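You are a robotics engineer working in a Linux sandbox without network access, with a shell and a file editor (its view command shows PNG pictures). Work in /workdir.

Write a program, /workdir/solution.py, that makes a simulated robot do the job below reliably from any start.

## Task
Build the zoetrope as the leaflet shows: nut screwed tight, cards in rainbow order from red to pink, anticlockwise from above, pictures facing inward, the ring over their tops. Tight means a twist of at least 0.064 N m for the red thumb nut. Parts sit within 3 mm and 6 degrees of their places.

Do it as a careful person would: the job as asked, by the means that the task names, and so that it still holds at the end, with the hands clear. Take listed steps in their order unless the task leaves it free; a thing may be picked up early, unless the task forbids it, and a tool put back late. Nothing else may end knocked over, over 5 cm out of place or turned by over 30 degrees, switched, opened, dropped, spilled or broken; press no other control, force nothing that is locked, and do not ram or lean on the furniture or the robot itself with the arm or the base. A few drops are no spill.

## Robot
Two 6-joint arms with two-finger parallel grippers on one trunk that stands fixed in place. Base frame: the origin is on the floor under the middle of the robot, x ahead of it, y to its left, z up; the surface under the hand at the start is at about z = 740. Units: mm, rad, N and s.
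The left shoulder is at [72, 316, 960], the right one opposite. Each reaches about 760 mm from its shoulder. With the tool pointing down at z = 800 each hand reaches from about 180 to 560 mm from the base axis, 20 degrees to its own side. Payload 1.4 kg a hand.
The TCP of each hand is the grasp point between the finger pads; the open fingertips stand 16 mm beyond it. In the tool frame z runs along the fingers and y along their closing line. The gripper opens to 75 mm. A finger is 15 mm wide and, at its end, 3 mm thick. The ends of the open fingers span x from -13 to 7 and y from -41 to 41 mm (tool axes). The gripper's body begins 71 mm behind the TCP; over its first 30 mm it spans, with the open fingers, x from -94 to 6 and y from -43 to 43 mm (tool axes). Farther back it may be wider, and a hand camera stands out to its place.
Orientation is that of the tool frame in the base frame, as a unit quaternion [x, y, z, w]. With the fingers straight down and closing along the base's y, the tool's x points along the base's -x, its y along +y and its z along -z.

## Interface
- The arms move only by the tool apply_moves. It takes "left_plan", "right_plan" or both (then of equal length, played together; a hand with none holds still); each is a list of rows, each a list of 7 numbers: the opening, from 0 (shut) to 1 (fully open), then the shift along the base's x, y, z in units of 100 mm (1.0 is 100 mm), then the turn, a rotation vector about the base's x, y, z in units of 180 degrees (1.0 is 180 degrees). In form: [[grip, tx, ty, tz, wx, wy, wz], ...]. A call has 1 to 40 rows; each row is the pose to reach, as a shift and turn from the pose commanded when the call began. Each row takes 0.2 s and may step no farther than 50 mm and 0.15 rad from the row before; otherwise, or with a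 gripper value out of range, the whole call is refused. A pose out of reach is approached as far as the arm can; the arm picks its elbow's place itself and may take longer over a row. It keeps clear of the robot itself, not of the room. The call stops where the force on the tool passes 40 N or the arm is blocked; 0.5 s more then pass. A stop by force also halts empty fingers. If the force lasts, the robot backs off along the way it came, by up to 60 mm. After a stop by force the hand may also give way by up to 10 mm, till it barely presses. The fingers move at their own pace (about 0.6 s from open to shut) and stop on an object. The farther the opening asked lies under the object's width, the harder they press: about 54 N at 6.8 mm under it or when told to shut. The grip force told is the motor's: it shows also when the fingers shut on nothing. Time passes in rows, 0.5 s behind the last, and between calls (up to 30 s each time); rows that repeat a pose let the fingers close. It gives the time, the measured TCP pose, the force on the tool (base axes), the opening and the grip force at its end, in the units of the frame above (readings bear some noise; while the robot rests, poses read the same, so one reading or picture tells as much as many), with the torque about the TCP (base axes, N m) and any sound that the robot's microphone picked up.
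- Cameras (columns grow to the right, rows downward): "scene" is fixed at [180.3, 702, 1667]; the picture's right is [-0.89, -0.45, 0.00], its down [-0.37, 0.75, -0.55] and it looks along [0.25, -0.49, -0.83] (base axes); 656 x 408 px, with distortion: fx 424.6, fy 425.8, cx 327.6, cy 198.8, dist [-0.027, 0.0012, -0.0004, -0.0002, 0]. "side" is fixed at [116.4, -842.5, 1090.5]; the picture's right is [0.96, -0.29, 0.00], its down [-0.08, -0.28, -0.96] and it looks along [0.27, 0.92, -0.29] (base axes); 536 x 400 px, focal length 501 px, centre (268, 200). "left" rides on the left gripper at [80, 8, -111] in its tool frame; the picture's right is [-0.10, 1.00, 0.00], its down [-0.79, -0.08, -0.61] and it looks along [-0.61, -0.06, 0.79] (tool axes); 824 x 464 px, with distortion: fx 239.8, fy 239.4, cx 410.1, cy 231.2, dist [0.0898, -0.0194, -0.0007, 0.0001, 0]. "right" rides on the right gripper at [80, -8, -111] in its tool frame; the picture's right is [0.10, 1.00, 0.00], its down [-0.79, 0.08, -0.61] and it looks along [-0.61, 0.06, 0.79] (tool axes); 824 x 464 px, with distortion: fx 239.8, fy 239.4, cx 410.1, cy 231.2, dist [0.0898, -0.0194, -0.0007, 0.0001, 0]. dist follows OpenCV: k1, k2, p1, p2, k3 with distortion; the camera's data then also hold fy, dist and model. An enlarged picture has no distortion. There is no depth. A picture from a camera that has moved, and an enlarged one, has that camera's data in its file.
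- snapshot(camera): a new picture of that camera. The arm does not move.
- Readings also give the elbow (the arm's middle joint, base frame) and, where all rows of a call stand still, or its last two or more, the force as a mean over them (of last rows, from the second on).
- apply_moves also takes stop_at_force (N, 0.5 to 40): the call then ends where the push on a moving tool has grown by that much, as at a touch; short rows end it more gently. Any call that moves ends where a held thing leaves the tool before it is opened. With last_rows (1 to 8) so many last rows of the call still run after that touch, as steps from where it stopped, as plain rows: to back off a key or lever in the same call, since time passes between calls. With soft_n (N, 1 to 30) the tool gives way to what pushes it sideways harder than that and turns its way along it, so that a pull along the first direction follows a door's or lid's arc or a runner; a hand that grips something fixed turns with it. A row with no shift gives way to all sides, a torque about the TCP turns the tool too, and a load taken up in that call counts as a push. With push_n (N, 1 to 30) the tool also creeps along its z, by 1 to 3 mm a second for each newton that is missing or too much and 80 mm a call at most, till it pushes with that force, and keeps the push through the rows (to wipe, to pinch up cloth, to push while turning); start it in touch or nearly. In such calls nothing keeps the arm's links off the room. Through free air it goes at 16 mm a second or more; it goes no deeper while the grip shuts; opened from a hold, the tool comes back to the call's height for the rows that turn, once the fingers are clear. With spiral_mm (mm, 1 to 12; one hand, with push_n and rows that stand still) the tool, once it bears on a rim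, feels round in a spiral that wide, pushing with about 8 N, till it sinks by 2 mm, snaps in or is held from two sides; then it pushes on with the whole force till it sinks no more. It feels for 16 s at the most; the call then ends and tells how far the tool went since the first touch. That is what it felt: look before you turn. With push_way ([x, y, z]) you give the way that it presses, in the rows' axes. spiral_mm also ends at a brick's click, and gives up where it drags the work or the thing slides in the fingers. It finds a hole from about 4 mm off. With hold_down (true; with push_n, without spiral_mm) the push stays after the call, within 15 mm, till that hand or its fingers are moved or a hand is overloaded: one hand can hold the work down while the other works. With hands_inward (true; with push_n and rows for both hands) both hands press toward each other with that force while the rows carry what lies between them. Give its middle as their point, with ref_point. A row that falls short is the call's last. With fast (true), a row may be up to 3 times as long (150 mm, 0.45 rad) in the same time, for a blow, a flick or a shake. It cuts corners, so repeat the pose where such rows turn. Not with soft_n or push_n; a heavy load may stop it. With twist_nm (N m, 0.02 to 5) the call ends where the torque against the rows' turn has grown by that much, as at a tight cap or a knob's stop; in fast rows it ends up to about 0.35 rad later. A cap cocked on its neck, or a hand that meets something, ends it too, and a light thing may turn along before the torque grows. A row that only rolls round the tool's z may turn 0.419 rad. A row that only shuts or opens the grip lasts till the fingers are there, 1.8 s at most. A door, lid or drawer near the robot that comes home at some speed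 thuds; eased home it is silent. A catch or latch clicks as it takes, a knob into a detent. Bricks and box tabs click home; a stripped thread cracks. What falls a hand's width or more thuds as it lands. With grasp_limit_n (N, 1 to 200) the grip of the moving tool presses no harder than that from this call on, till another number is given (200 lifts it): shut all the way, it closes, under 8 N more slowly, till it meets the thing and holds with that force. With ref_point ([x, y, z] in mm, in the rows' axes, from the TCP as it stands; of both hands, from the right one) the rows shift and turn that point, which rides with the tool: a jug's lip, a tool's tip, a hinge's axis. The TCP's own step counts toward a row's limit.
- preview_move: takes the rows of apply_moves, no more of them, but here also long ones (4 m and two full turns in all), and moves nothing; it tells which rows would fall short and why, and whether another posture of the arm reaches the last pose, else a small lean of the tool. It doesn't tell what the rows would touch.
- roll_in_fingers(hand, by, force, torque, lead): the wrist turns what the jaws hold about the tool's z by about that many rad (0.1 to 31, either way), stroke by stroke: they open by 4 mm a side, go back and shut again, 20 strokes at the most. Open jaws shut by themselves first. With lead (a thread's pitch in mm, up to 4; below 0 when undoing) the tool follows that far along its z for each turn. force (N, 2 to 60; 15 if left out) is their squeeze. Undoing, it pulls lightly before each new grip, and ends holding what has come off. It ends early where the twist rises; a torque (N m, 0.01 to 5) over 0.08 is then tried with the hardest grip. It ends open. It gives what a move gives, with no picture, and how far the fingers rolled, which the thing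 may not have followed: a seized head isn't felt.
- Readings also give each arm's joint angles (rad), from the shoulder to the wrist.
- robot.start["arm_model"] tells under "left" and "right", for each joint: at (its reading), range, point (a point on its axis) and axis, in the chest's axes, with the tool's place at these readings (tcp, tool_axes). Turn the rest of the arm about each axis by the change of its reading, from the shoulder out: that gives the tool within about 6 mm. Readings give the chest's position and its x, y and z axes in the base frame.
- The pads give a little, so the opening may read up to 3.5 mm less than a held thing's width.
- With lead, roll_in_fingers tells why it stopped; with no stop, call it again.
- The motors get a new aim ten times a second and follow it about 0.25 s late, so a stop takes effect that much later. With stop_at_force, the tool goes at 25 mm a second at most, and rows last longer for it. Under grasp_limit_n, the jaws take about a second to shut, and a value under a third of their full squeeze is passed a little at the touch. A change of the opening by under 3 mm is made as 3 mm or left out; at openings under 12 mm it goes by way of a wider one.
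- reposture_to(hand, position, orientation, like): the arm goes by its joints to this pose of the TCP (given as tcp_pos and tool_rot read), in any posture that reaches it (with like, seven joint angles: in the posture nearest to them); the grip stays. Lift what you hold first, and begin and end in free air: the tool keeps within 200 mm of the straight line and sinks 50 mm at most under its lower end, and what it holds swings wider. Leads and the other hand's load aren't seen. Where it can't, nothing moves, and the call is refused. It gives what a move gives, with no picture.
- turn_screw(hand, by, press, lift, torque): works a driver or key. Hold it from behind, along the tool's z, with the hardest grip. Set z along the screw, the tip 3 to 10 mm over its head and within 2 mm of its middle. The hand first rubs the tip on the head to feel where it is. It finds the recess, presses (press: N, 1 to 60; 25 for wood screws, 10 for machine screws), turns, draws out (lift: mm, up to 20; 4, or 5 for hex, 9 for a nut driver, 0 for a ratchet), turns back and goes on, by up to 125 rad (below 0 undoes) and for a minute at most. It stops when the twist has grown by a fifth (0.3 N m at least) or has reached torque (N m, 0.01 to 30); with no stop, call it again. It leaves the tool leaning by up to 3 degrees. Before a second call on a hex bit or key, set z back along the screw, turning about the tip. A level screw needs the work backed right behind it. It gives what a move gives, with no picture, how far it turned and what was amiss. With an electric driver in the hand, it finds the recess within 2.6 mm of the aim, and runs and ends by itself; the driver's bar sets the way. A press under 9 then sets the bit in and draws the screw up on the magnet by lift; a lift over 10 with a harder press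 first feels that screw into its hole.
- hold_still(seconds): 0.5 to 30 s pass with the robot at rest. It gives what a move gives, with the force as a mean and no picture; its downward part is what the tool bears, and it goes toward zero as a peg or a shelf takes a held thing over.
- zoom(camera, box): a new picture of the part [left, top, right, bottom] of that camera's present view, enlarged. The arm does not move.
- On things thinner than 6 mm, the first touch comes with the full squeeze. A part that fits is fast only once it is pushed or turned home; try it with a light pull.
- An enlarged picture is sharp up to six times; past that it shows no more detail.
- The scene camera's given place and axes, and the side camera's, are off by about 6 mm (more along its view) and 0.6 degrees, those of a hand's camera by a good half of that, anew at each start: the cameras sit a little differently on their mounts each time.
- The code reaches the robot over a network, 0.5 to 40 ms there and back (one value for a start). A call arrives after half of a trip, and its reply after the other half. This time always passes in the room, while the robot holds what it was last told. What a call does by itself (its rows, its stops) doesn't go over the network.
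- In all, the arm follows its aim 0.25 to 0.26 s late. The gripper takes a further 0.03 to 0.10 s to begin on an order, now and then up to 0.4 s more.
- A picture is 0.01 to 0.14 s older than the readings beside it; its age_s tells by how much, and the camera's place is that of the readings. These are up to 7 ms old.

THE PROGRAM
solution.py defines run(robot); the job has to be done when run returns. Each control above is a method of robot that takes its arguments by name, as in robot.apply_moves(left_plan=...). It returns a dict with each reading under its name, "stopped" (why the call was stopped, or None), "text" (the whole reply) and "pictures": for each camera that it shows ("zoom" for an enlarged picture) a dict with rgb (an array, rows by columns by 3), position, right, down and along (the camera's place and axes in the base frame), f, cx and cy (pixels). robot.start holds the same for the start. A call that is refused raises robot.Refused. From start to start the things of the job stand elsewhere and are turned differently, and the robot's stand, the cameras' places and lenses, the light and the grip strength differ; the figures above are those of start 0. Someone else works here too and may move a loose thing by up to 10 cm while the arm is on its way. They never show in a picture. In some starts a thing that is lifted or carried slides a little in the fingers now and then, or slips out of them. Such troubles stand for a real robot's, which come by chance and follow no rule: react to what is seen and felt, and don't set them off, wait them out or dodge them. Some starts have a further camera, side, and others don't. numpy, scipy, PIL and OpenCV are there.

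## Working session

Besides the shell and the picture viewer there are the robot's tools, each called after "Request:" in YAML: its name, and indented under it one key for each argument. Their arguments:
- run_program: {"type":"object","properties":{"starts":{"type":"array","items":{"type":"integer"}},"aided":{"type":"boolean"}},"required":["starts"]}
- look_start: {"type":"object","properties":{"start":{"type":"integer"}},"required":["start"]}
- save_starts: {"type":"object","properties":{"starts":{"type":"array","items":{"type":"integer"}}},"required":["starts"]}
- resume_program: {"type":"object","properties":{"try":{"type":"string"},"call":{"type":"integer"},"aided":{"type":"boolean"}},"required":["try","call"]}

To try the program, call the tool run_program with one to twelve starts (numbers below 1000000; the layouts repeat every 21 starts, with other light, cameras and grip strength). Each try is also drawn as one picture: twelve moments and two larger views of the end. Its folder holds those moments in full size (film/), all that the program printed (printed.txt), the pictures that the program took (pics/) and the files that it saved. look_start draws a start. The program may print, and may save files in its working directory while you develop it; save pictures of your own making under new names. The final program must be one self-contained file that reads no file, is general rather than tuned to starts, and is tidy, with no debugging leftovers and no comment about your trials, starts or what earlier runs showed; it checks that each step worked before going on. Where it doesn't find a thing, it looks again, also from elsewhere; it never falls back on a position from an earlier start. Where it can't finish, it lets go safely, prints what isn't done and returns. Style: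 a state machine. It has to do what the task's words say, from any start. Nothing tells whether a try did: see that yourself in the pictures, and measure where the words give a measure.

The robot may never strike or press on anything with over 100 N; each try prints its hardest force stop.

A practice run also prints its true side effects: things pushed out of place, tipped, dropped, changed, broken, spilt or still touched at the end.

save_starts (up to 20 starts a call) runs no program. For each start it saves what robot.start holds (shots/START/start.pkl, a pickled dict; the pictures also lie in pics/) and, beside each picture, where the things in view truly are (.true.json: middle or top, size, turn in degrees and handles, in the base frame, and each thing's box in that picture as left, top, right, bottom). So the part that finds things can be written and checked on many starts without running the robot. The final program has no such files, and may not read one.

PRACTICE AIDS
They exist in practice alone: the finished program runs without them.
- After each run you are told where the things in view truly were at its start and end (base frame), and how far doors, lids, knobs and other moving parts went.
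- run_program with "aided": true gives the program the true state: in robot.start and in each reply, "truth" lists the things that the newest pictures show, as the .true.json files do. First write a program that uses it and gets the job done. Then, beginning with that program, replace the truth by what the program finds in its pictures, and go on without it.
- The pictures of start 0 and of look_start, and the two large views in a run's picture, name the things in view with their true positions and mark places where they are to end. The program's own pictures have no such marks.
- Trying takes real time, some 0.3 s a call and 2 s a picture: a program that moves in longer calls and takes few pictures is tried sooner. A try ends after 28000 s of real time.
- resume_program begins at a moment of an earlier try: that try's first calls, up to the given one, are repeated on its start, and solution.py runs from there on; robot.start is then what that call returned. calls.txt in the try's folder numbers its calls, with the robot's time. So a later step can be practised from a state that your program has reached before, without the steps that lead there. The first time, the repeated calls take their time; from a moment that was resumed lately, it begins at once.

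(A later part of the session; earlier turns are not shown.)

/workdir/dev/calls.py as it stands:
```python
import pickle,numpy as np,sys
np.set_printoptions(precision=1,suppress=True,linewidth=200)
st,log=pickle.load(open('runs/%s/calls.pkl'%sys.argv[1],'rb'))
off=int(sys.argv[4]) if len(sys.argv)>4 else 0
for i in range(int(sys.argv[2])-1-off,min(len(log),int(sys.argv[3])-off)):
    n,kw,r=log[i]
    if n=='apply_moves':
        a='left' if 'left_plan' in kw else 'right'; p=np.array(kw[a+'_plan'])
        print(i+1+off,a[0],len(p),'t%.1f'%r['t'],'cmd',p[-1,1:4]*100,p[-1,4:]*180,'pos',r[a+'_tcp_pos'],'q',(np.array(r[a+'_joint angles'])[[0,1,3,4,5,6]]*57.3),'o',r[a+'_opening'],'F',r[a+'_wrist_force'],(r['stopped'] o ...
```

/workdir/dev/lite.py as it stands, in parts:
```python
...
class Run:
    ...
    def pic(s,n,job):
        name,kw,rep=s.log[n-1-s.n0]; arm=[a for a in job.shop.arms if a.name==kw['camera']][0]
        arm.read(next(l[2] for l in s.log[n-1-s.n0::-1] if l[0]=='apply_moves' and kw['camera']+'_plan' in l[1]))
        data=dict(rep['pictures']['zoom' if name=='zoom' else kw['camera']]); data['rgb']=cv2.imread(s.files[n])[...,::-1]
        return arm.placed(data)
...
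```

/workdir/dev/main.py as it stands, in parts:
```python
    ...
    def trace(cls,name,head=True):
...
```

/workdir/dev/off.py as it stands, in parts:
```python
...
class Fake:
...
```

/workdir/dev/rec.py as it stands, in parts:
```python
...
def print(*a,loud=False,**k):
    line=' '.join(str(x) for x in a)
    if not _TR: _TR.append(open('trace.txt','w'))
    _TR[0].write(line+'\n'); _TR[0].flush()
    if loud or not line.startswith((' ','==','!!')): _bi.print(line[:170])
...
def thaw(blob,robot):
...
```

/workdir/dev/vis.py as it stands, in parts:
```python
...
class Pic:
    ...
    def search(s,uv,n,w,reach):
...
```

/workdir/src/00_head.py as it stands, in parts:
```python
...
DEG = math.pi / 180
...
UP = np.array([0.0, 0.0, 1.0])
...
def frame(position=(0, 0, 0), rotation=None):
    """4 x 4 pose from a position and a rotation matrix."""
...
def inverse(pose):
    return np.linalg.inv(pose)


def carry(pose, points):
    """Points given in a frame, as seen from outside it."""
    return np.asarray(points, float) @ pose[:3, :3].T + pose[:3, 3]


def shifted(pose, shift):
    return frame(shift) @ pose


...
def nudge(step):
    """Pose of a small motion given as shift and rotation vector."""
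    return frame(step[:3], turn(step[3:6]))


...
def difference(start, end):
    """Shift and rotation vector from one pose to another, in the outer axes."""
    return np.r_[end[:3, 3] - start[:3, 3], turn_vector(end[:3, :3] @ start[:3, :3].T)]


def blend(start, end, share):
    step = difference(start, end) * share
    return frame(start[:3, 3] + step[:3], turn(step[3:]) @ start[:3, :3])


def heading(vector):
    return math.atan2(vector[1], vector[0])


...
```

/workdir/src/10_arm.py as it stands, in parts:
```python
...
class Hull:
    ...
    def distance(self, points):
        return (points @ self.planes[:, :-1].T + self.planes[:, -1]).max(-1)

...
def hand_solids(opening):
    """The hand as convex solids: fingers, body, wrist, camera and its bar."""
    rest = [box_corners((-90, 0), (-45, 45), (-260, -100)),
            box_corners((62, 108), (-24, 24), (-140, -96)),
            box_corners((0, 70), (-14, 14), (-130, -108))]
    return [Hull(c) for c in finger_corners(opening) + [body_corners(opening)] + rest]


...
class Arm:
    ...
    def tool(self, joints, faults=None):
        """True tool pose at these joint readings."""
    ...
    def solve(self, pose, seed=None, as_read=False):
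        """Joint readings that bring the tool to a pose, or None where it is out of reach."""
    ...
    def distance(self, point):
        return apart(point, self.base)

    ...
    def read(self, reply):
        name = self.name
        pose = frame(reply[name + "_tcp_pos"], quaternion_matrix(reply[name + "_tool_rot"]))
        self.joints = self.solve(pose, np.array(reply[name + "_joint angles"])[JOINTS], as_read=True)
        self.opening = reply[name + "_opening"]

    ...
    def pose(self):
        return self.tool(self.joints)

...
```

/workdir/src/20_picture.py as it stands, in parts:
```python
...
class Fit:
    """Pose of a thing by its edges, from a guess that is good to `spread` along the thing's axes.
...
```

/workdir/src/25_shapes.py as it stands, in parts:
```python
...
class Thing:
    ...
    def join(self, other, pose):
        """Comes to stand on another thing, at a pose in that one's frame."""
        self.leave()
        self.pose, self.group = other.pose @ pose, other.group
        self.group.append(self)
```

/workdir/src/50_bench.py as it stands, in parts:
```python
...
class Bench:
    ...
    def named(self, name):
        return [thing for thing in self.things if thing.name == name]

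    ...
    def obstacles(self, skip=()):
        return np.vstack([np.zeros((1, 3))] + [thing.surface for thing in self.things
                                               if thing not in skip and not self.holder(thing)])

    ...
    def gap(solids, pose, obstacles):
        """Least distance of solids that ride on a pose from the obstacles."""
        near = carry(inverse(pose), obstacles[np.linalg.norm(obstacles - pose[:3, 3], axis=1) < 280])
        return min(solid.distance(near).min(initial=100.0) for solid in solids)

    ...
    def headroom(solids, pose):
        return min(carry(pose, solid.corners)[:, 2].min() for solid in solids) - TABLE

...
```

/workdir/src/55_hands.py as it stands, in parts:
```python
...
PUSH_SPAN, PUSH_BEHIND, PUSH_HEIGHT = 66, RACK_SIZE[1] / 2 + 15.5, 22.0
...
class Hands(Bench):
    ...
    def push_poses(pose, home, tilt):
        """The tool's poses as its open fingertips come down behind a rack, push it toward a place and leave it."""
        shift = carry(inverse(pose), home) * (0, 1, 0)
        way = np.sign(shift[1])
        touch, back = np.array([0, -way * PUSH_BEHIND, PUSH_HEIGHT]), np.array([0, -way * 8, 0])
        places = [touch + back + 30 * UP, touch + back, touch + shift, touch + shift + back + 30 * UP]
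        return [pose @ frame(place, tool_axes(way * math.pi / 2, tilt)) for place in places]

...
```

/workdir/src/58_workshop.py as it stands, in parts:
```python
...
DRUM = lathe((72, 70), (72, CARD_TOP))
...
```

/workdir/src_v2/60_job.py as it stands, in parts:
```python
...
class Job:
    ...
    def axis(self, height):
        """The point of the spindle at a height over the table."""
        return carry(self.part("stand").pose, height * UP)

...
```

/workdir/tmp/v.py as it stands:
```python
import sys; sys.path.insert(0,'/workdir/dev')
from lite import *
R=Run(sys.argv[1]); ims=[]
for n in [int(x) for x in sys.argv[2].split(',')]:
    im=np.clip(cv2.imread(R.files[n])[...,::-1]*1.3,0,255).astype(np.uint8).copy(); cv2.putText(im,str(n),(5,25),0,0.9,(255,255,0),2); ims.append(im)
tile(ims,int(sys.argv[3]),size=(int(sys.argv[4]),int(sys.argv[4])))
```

```bash
cd /workdir; python3 dev/calls.py 048_start27 130 190 2>&1 | cut -c1-200 | grep -v "zoom\|snapshot" | head -40; python3 tmp/v.py 048_start27 132,140,145,184,193,251 3 520
```

```text
131 r 6 t194.2 cmd [ -1.    0.2 -69. ] [-0.  0. -0.] pos [542.5, -120.7, 812.2] q [19.9 53.7 64.5 42.5 89.   1.3] o 58.0 F [0.8, 0.5, 1.4] 
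133 r 1 t195.0 cmd [-0.4 -2.   0.3] [-0.3 -0.1 -0. ] pos [541.2, -122.6, 810.6] q [19.9 53.6 65.1 42.3 89.3  1.2] o 49.9 F [6.9, 2.9, 0.1] 
134 r 6 t196.7 cmd [ 12.3   4.4 -32. ] [ 0.1 -0.1  0.1] pos [551.6, -119.6, 780.9] q [19.8 58.9 61.9 40.2 89.3  1.2] o 49.9 F [-4.0, -2.0, 0.5] 
135 r 1 t197.4 cmd [ 1.9  1.4 -2.3] [ 0.2 -0.1  0.2] pos [554.2, -118.0, 778.3] q [19.9 59.4 61.6 39.5 89.3  0.9] o 49.9 F [-5.4, -2.5, 1.2] 
136 r 1 t198.3 cmd [-0.7 -0.2  0.3] [ 0.2  0.4 -0.2] pos [554.3, -118.2, 778.6] q [19.8 59.6 61.2 40.  89.   0.9] o 49.9 F [7.2, 1.8, -0.6] 
137 r 1 t199.0 cmd [-0.8 -0.   0. ] [-0.1  0.1 -0.1] pos [552.8, -117.1, 777.4] q [19.9 59.5 61.5 39.8 88.9  0.9] o 49.9 F [9.0, 2.9, -1.8] 
138 r 1 t200.4 cmd [0. 0. 0.] [0. 0. 0.] pos [552.1, -117.3, 776.9] q [20.  59.5 61.7 39.7 89.   1.1] o 30.2 F [6.3, 1.7, 0.8] 
139 r 9 t202.8 cmd [ 1.6 -1.1 26.7] [ 0.  -0.2 -0.2] pos [551.7, -118.7, 801.3] q [19.8 57.7 59.4 44.2 88.9  1. ] o 29.9 F [2.1, 1.1, -2.4] 
141 r 1 t203.7 cmd [0. 0. 0.] [0. 0. 0.] pos [551.7, -118.7, 801.2] q [19.8 57.7 59.4 44.2 89.   1.1] o 29.9 F [1.4, 0.1, -2.8] 
142 r 1 t204.4 cmd [-0.8  0.2 -1. ] [-0.1  0.1  0.2] pos [551.6, -117.9, 801.2] q [19.9 57.7 59.4 44.2 89.   1.1] o 29.9 F [-0.1, 0.6, -2.9] 
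143 r 20 t209.1 cmd [-136.9  178.4  101.7] [ 0.1  0.  25. ] pos [414.6, 58.7, 906.2] q [44.9 48.  53.2 59.9 88.9  1.2] o 29.9 F [-4.1, -3.1, 2.1] 
144 r 13 t212.3 cmd [-77.3  77.3   9.1] [-0.1 -0.  -0. ] pos [337.9, 137.3, 911.0] q [57.4 54.2 40.8 66.8 92.8 13. ] o 29.9 F [3.9, 5.9, -1.2] 
146 r 1 t213.3 cmd [0. 0. 0.] [0. 0. 0.] pos [337.9, 137.2, 911.1] q [57.4 54.2 40.8 66.8 92.8 13. ] o 29.9 F [2.8, 5.0, -0.7] 
147 r 30 t219.8 cmd [ -68.4 -649.5   73.5] [ -0.4  22.7 -90.2] pos [270.8, -513.5, 985.7] q [-45.7  16.9  84.   80.2  89.8   1.8] o 29.9 F [2.2, -1.6, -0.7] 
148 l 18 t224.1 cmd [  58.7 -411.3  -28.6] [ -0.3 -12.8 -77.8] pos [345.2, 106.2, 963.1] q [33.6 11.1 95.6 57.7 88.3 -1.9] o 36.5 F [0.9, 0.2, -0.3] 
149 l 2 t225.2 cmd [0. 0. 0.] [0. 0. 0.] pos [345.1, 106.1, 963.1] q [33.7 11.1 95.6 57.7 88.3 -1.8] o 75.1 F [0.7, -0.2, 0.4] 
155 l 7 t228.0 cmd [-8.2 92.3 19.1] [ 0.3 -0.  14. ] pos [334.5, 201.2, 982.0] q [ 19.3  -0.7 104.1  60.8  88.5  -2.5] o 75.1 F [3.4, -1.0, 1.3] 
162 l 8 t231.4 cmd [ -81.1 -118.2    1.2] [ -0.6   0.1 -28. ] pos [255.0, 83.7, 982.9] q [ 47.2  -1.  104.3  60.8  88.   -2.3] o 75.1 F [-0.9, -0.2, 0.0] 
169 l 12 t235.5 cmd [163.8 -24.5 -19.5] [ 0.2 -0.1 14. ] pos [417.2, 59.1, 965.1] q [33.5 30.7 68.3 64.8 88.2 -2.3] o 75.1 F [-3.1, 1.8, -1.2] 
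172 l 10 t238.3 cmd [-28.5 136.   -1.4] [ 0.3 -0.  16. ] pos [388.3, 195.2, 962.2] q [17.4 11.2 95.7 57.8 88.7 -2.4] o 75.1 F [2.7, -2.2, 1.0] 
175 l 16 t242.5 cmd [ -80.  -302.9    4.3] [ -0.8   0.1 -40.4] pos [310.3, -108.5, 965.2] q [57.9 46.2 42.5 75.1 87.9 -1.7] o 75.1 F [1.5, -1.5, 0.6] 
178 l 8 t244.9 cmd [96.7 77.6 -1.7] [ 0.3 -0.  14.7] pos [409.0, -31.0, 964.9] q [43.  46.8 41.5 75.4 88.1 -2. ] o 75.1 F [-3.9, 4.2, -1.7] 
181 l 26 t250.9 cmd [-121.4  551.    26.5] [ 1.6 13.1 87.4] pos [284.6, 519.1, 994.7] q [-44.2  15.4  83.2  77.6  89.7  -1.9] o 75.1 F [1.6, 2.1, 0.8] 
182 r 24 t256.3 cmd [147.  572.2 -83.9] [  0.5 -22.8  90. ] pos [420.4, 57.7, 905.9] q [44.5 48.3 52.9 59.4 89.3  0.8] o 29.9 F [-4.0, -3.3, 2.4] 
183 r 13 t259.5 cmd [-77.2  77.4   9.1] [-0.1 -0.  -0. ] pos [339.5, 136.2, 911.0] q [57.2 54.1 41.  66.6 92.8 12.6] o 29.9 F [2.4, 4.8, -0.9] 
185 r 1 t260.4 cmd [0. 0. 0.] [0. 0. 0.] pos [339.5, 136.2, 911.0] q [57.2 54.1 41.  66.6 92.9 12.6] o 29.9 F [3.1, 4.5, -0.4] 
186 r 13 t263.9 cmd [ 77.2 -77.4  -9.1] [0.1 0.  0. ] pos [417.4, 59.3, 901.3] q [44.8 48.8 52.8 59.5 89.2  1.1] o 0.0 F [-0.4, -0.9, -1.3] stopped in row 13 (right hand): the held thing left the tool
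187 r 1 t264.6 cmd [0. 0. 0.] [0. 0. 0.] pos [417.4, 59.3, 901.4] q [44.8 48.8 52.8 59.5 89.2  1.1] o 0.0 F [-1.5, -0.3, -0.2] 
188 r 29 t270.9 cmd [-146.3 -571.5   86.6] [ -0.3  22.3 -90. ] pos [270.8, -511.8, 987.6] q [-45.7  16.7  83.9  80.6  89.6   1.8] o 0.0 F [-0.7, 0.6, -0.5] 
189 r 4 t272.2 cmd [0. 0. 0.] [0. 0. 0.] pos [270.8, -511.8, 987.6] q [-45.7  16.7  83.9  80.6  89.6   1.8] o 0.0 F [-0.3, -0.6, -0.6] 
190 r 4 t273.6 cmd [0. 0. 0.] [0. 0. 0.] pos [270.8, -511.8, 987.6] q [-45.7  16.7  83.9  80.6  89.6   1.8] o 0.0 F [0.6, 0.8, -0.4] 
```

View /workdir/tmp/m.png

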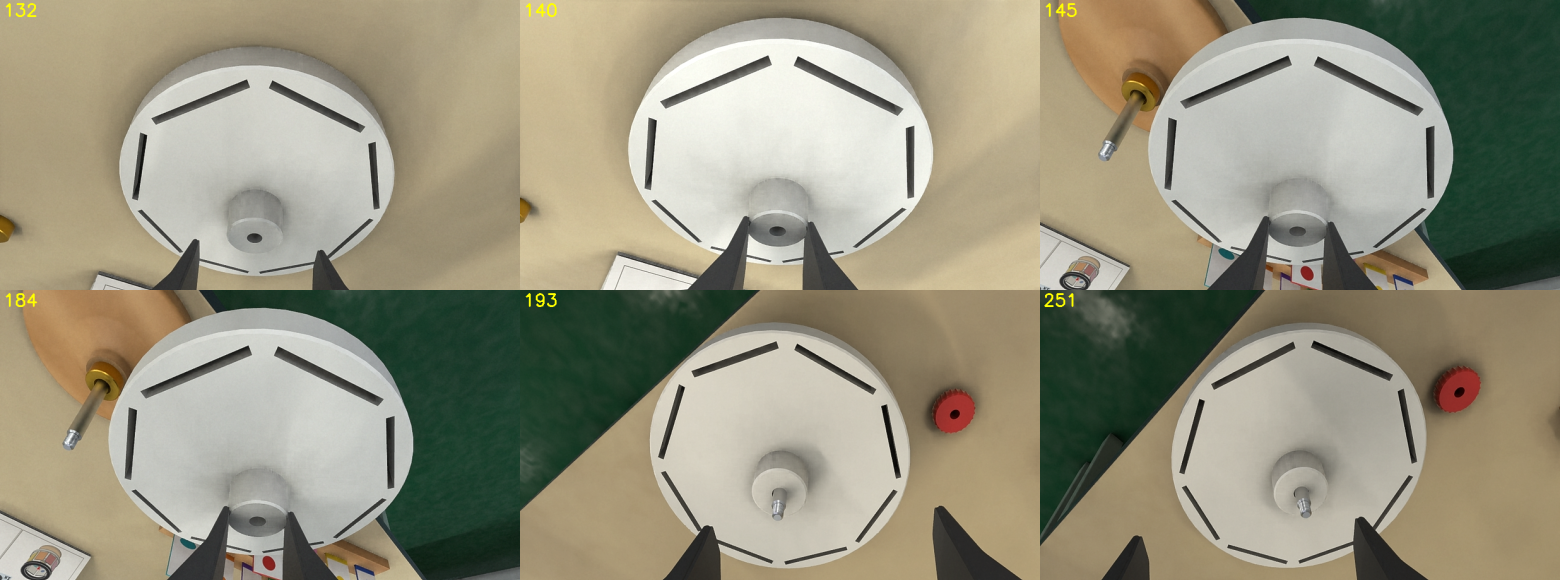

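```bash
cd /workdir; cat > tmp/t27.py <<'E'
import sys; sys.path.insert(0,'/workdir/dev')
from lite import *
np.set_printoptions(precision=2,suppress=True)
R=Run('048_start27')
job=thaw(open(R.d+'/ck_0142.pkl','rb').read(),Fake(R.st)); shop=job.shop
arm=shop.arms[1]; t=arm.load; print(t.name, arm.hold)
ims=[]
for n in (140,145,184):
    p=R.pic(n,job)
    pivot=(t.kind.floor+6)*UP
    best=None
    for dz in (0,-6,-12):
      for pitch in (-12,-6,0,6,12):
        g=p.tool@arm.hold@frame(pivot)@nudge(np.array([0,0,dz,0,pitch*DEG,0]))@frame(-pivot)
        f=Fit(p,g,t.kind.outlines,(3,3,3,0.02,0.05,1e-4),5,0.005,pivot=pivot)
        d=difference(np.eye(4),inverse(p.tool@arm.hold@frame(pivot))@f.pose@frame(pivot))
        print(n,dz,pitch,'share %.2f'%f.share,d[:3],d[3:]/DEG)
E
python3 tmp/t27.py; python3 - <<'E'
import re,glob
# all round-load fits with notable steps
for f in sorted(glob.glob('/workdir/runs/04[1-8]_*/trace.txt')):
    for l in open(f):
        m=re.search(r'fit look_at_load (turntable|collar|nut|ring|stand) step \[(.*?)\] \[(.*?)\] share ([\d.]+)',l)
        if m:
            s=[float(x) for x in m[2].split()]; r=[float(x) for x in m[3].split()]
            if max(map(abs,s))>3 or max(map(abs,r))>3 or float(m[4])<0.6: print(f.split('/')[-2],l.strip()[:130])
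E
```

```text
turntable [[-0.94  0.   -0.34  7.74]
 [-0.    1.    0.   -0.  ]
 [ 0.34  0.   -0.94 36.76]
 [ 0.    0.    0.    1.  ]]
140 0 -12 share 0.06 [-1.85 -0.4   0.39] [ -0.   -11.22  -0.  ]
140 0 -6 share 0.06 [-0.06  0.34  0.  ] [ 0.02 -5.98  0.  ]
140 0 0 share 0.29 [-4.53 -0.25 -5.88] [ 0.09 -4.65 -0.  ]
140 0 6 share 0.45 [ -1.5   -0.44 -12.28] [-0.61  1.27  0.03]
140 0 12 share 0.28 [-1.11  4.08 -5.42] [ 0.99  5.98 -0.1 ]
140 -6 -12 share 0.40 [ -2.45  -0.13 -11.94] [ 0.04 -3.99  0.  ]
140 -6 -6 share 1.00 [ -1.45  -0.11 -13.78] [-0.09  0.25 -0.  ]
140 -6 0 share 1.00 [ -1.45  -0.11 -13.78] [-0.09  0.26 -0.  ]
140 -6 6 share 1.00 [ -1.45  -0.11 -13.77] [-0.09  0.27  0.  ]
140 -6 12 share 1.00 [ -1.45  -0.11 -13.77] [-0.09  0.28  0.01]
140 -12 -12 share 1.00 [ -1.45  -0.11 -13.8 ] [-0.09  0.23 -0.01]
140 -12 -6 share 1.00 [ -1.45  -0.11 -13.79] [-0.09  0.24 -0.  ]
140 -12 0 share 1.00 [ -1.45  -0.11 -13.78] [-0.09  0.25 -0.  ]
140 -12 6 share 1.00 [ -1.45  -0.11 -13.77] [-0.09  0.26  0.  ]
140 -12 12 share 1.00 [ -1.45  -0.11 -13.78] [-0.09  0.27  0.01]
145 0 -12 share 0.11 [-2.73 -0.21  1.66] [ -0.04 -15.24  -0.  ]
145 0 -6 share 0.08 [-0.7   0.58 -2.32] [-0.36 -5.41 -0.02]
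145 0 0 share 0.07 [-2.53  0.46  0.15] [ 0.    0.26 -0.  ]
145 0 6 share 0.26 [-1.66  2.24 -6.94] [ 1.61  4.31 -0.08]
145 0 12 share 0.23 [-1.25  4.11 -4.47] [ 1.55  6.22 -0.16]
145 -6 -12 share 0.29 [-4.51 -0.13 -9.65] [ 0.25 -9.64  0.03]
145 -6 -6 share 0.48 [ -2.76  -0.23 -11.47] [ 0.53 -4.31  0.03]
145 -6 0 share 0.90 [ -1.62  -0.04 -13.56] [-0.09  0.17  0.  ]
145 -6 6 share 0.90 [ -1.62  -0.04 -13.56] [-0.09  0.18  0.  ]
145 -6 12 share 0.90 [ -1.62  -0.04 -13.56] [-0.1   0.2   0.01]
145 -12 -12 share 0.31 [ -3.84  -0.14 -10.42] [ 0.3  -7.8   0.03]
145 -12 -6 share 0.90 [ -1.62  -0.04 -13.57] [-0.09  0.15 -0.  ]
145 -12 0 share 0.90 [ -1.62  -0.05 -13.56] [-0.09  0.17  0.  ]
145 -12 6 share 0.90 [ -1.62  -0.04 -13.56] [-0.1   0.18  0.01]
145 -12 12 share 0.90 [ -1.62  -0.04 -13.57] [-0.1   0.19  0.01]
184 0 -12 share 0.09 [-0.51 -0.39  3.75] [  0.43 -13.72   0.04]
184 0 -6 share 0.33 [-4.96 -0.54 -6.41] [-1.22 -8.28 -0.06]
184 0 0 share 0.29 [-3.58 -0.08 -8.3 ] [ 0.01 -3.15  0.  ]
184 0 6 share 0.30 [-2.05 -4.41 -5.  ] [-1.72  4.75  0.09]
184 0 12 share 0.26 [-1.04  4.2  -4.53] [ 1.58  6.19 -0.17]
184 -6 -12 share 0.29 [-4.86 -0.03 -9.65] [  0.2  -10.61   0.02]
184 -6 -6 share 0.45 [ -2.43   0.16 -11.55] [-1.02 -2.2  -0.05]
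184 -6 0 share 0.90 [ -1.59  -0.01 -13.53] [0.05 0.04 0.  ]
184 -6 6 share 0.90 [ -1.59  -0.01 -13.52] [ 0.06  0.06 -0.  ]
184 -6 12 share 0.90 [ -1.59  -0.01 -13.52] [ 0.05  0.09 -0.01]
184 -12 -12 share 0.29 [ -5.34  -0.2  -10.5 ] [  0.57 -11.54   0.06]
184 -12 -6 share 0.90 [ -1.59  -0.   -13.54] [0.05 0.02 0.  ]
184 -12 0 share 0.90 [ -1.59  -0.01 -13.54] [0.05 0.04 0.  ]
184 -12 6 share 0.90 [ -1.59  -0.01 -13.53] [ 0.05  0.06 -0.  ]
184 -12 12 share 0.90 [ -1.59  -0.01 -13.53] [ 0.05  0.08 -0.01]
041_start25 [119] fit look_at_load turntable step [-0.81  0.51  0.46] [-0.31  0.38  0.  ] share 0.55 at [335.91 156.22 874.08]
041_start32 [726] fit look_at_load ring step [-5.71  0.07  1.35] [0.53 0.28 0.  ] share 0.95 at [ 509.35 -322.96  766.  ]
042_start29 [116] fit look_at_load turntable step [-1.99  1.56  2.33] [ 0.03  0.71 -0.  ] share 0.56 at [281.42 128.77 878.73]
042_start44 [58] fit look_at_load stand step [ 0.05 -0.32 -6.21] [ 0.02 -0.21  0.  ] share 0.98 at [370.53  35.19 752.53]
042_start59 [138] fit look_at_load turntable step [ 0.79 -0.35 -0.38] [ 0.02 -0.46 -0.  ] share 0.55 at [330.79 169.63 873.95]
045_start30 [235] fit look_at_load nut step [ 0.15 -0.    0.35] [ 0.24 -3.33 -0.  ] share 0.87 at [366.74  34.22 857.36]
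045_start39 [262] fit look_at_load nut step [-0.34  0.12  1.3 ] [-0.03 -3.38  0.  ] share 0.93 at [405.73  63.24 860.25]
045_start74 [56] fit look_at_load stand step [-0.06  0.26 -3.57] [ 0.32 -0.16 -0.  ] share 1.00 at [469.88 151.83 754.58]
046_start33 [108] fit look_at_load turntable step [ 0.22  0.   -0.19] [ 0.1  -0.26  0.  ] share 0.57 at [301.22  91.73 877.42]
046_start35 [267] fit look_at_load nut step [0.09 0.1  0.84] [ 0.11 -3.43  0.  ] share 0.94 at [368.02  87.35 858.27]
046_start37 [323] fit look_at_load nut step [ 6.28 -1.   -6.79] [-0.24  3.39 -0.  ] share 0.82 at [377.15  25.23 860.91]
046_start40 [618] fit look_at_load ring step [-1.72  0.39  1.17] [1.11 3.14 0.  ] share 0.96 at [379.01  35.64 901.74]
046_start46 [100] fit look_at_load turntable step [-2.35  1.3   1.16] [-0.28  1.42  0.  ] share 0.47 at [337.01 152.35 876.3 ]
046_start46 [106] fit look_at_load turntable step [-2.3   1.46  1.08] [-0.74  0.73  0.  ] share 0.58 at [334.37 152.45 873.63]
046_start46 [196] fit look_at_load nut step [-1.29  0.16  3.89] [ 0.06 -2.34  0.  ] share 0.93 at [420.18 -65.96 765.47]
047_start24 [287] fit look_at_load nut step [0. 0. 0.] [0. 0. 0.] share 0.00 at [554.95 192.36 761.6 ]
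047_start28 [271] fit look_at_load nut step [ 0.31 -0.07  0.33] [ 0.   -4.35  0.  ] share 0.85 at [411.17  69.66 856.51]
048_start27 [140] fit look_at_load turntable step [-2.26 -0.21 -5.79] [ 0.09 -4.65 -0.  ] share 0.29 at [ 552.2  -110.56  759.66]
048_start27 [145] fit look_at_load turntable step [-2.66  0.46  0.15] [ 0.    0.26 -0.  ] share 0.07 at [330.73 144.12 872.47]
048_start27 [184] fit look_at_load turntable step [-2.04 -0.07 -8.26] [ 0.01 -3.15  0.  ] share 0.29 at [333.19 142.56 864.11]
```

```bash
cd /workdir; grep -n "look rack" runs/048_start80/trace.txt | cut -c1-150; cat > tmp/t80.py <<'E'
import sys; sys.path.insert(0,'/workdir/dev')
from lite import *
np.set_printoptions(precision=2,suppress=True)
R=Run('048_start80')
for ck in (339,628):
    job=thaw(open(R.d+'/ck_%04d.pkl'%ck,'rb').read(),Fake(R.st)); shop=job.shop
    rack,home=list(job.homes.items())[0]; arm=shop.arms[0]
    print('rack',rack.place,heading(rack.pose[:3,0])/DEG,'home',home[:3,3],heading(home[:3,0])/DEG,'local',carry(inverse(rack.pose),home[:3,3]))
    print('stack',shop.axis(0), [ (r.place,heading(r.pose[:3,0])/DEG) for r in shop.named('rack')])
    obs=np.vstack([shop.obstacles([rack] + shop.named("card")), DRUM + shop.axis(0)])
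    for tilt in (10,15,20,25,30,33,37,42,48):
        poses=shop.push_poses(rack.pose,home[:3,3],tilt*DEG); poses=poses+[blend(*poses[1:3],0.5)]
        solids=hand_solids(PUSH_SPAN); out=[]
        for p in poses:
            outward=(p[:3,3]-arm.base)*(1,1,0)/arm.distance(p[:3,3])
            reach=max([-99]+[r for r in range(-30,60,3) if arm.solve(shifted(p,r*outward)) is not None])
            out.append('r%d g%.0f h%.0f'%(reach,shop.gap(solids,p,obs),shop.headroom(solids,p)))
        print(tilt,' | '.join(out))
E
python3 tmp/t80.py
```

```text
184:   [326] fit look rack step [ 1.35 -2.27 -0.16] [-0.01  0.02  0.13] share 1.00 at [668.9  444.99 739.84]
186:   [339] fit look rack step [ 2.4  -1.28  1.02] [-0.01 -0.13  0.74] share 1.00 at [549.49 399.76 741.02]
189:   [342] fit look rack step [2.73 0.01 0.15] [-0.   0.   0.1] share 1.00 at [457.05 471.56 740.15]
227:   [379] fit look rack step [-0.5  -0.02  0.82] [0.   0.06 0.36] share 0.95 at [549.54 399.26 740.82]
253:   [407] fit look rack step [ 0.28 -0.33  0.55] [ 0.01 -0.13 -0.75] share 0.92 at [549.86 399.56 740.55]
287:   [446] fit look rack step [1.16 0.81 0.31] [-0.   -0.02  0.39] share 1.00 at [456.16 472.65 740.31]
317:   [476] fit look rack step [0.92 0.34 1.17] [ 0.   -0.18 -0.32] share 0.96 at [549.47 400.45 741.17]
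351:   [508] fit look rack step [-2.13 -0.52  0.51] [0.   0.12 0.06] share 1.00 at [456.86 470.57 740.51]
377:   [537] fit look rack step [0.83 0.29 0.04] [-0.03  0.01 -0.03] share 0.93 at [456.5  471.37 740.04]
415:   [576] fit look rack step [-3.23  2.69  1.  ] [-0.03  0.12 -0.47] share 1.00 at [546.93 397.11 741.  ]
417:   [579] fit look rack step [-0.44  0.06  0.97] [0.14 0.13 0.02] share 1.00 at [546.88 396.67 740.97]
rack [549.49 399.76 741.02] 93.22033251866235 home [667.35 442.85 740.  ] 113.3803343956846 local [  36.4  -120.09   -1.12]
stack [406.56 111.68 742.95] [(array([457.26, 468.83, 740.  ]), 94.30552881600387), (array([549.49, 399.76, 741.02]), 93.22033251866235)]
10 r57 g16 h36 | r57 g8 h6 | r-99 g70 h6 | r-99 g99 h36 | r6 g69 h6
15 r57 g16 h36 | r57 g8 h6 | r-99 g57 h6 | r-99 g82 h36 | r27 g68 h6
20 r57 g18 h36 | r57 g8 h6 | r-15 g46 h6 | r-12 g69 h36 | r48 g57 h6
25 r57 g20 h36 | r57 g8 h6 | r6 g35 h6 | r12 g59 h36 | r57 g46 h6
30 r57 g23 h36 | r57 g8 h6 | r27 g26 h6 | r33 g48 h36 | r57 g36 h6
33 r57 g24 h37 | r57 g8 h7 | r39 g19 h7 | r45 g41 h37 | r57 g30 h7
37 r57 g25 h37 | r57 g7 h7 | r54 g13 h7 | r57 g35 h37 | r57 g23 h7
42 r57 g27 h37 | r57 g7 h7 | r57 g5 h7 | r57 g24 h37 | r57 g14 h7
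48 r57 g29 h37 | r57 g6 h7 | r57 g-6 h7 | r57 g15 h37 | r57 g4 h7
rack [546.88 396.67 740.97] 92.06701595905308 home [667.35 442.85 740.  ] 113.3803343956846 local [  41.81 -122.05   -0.59]
stack [408.4  112.9  740.28] [(array([456.5 , 471.37, 740.04]), 94.81662730924319), (array([546.88, 396.67, 740.97]), 92.06701595905308)]
10 r57 g16 h36 | r57 g4 h6 | r-99 g70 h6 | r-99 g98 h36 | r9 g66 h6
15 r57 g15 h36 | r57 g4 h6 | r-99 g57 h6 | r-30 g82 h36 | r30 g65 h6
20 r57 g14 h36 | r57 g4 h6 | r-15 g46 h6 | r-9 g69 h36 | r51 g57 h6
25 r57 g17 h36 | r57 g4 h6 | r6 g35 h6 | r12 g58 h36 | r57 g46 h6
30 r57 g19 h36 | r57 g4 h6 | r27 g25 h6 | r33 g47 h36 | r57 g36 h6
33 r57 g20 h37 | r57 g4 h7 | r39 g19 h6 | r45 g41 h36 | r57 g31 h6
37 r57 g22 h37 | r57 g4 h7 | r54 g12 h7 | r57 g34 h37 | r57 g23 h7
42 r57 g24 h37 | r57 g4 h7 | r57 g4 h7 | r57 g24 h37 | r57 g15 h7
48 r57 g26 h37 | r57 g4 h7 | r57 g-6 h7 | r57 g15 h37 | r57 g5 h7
```

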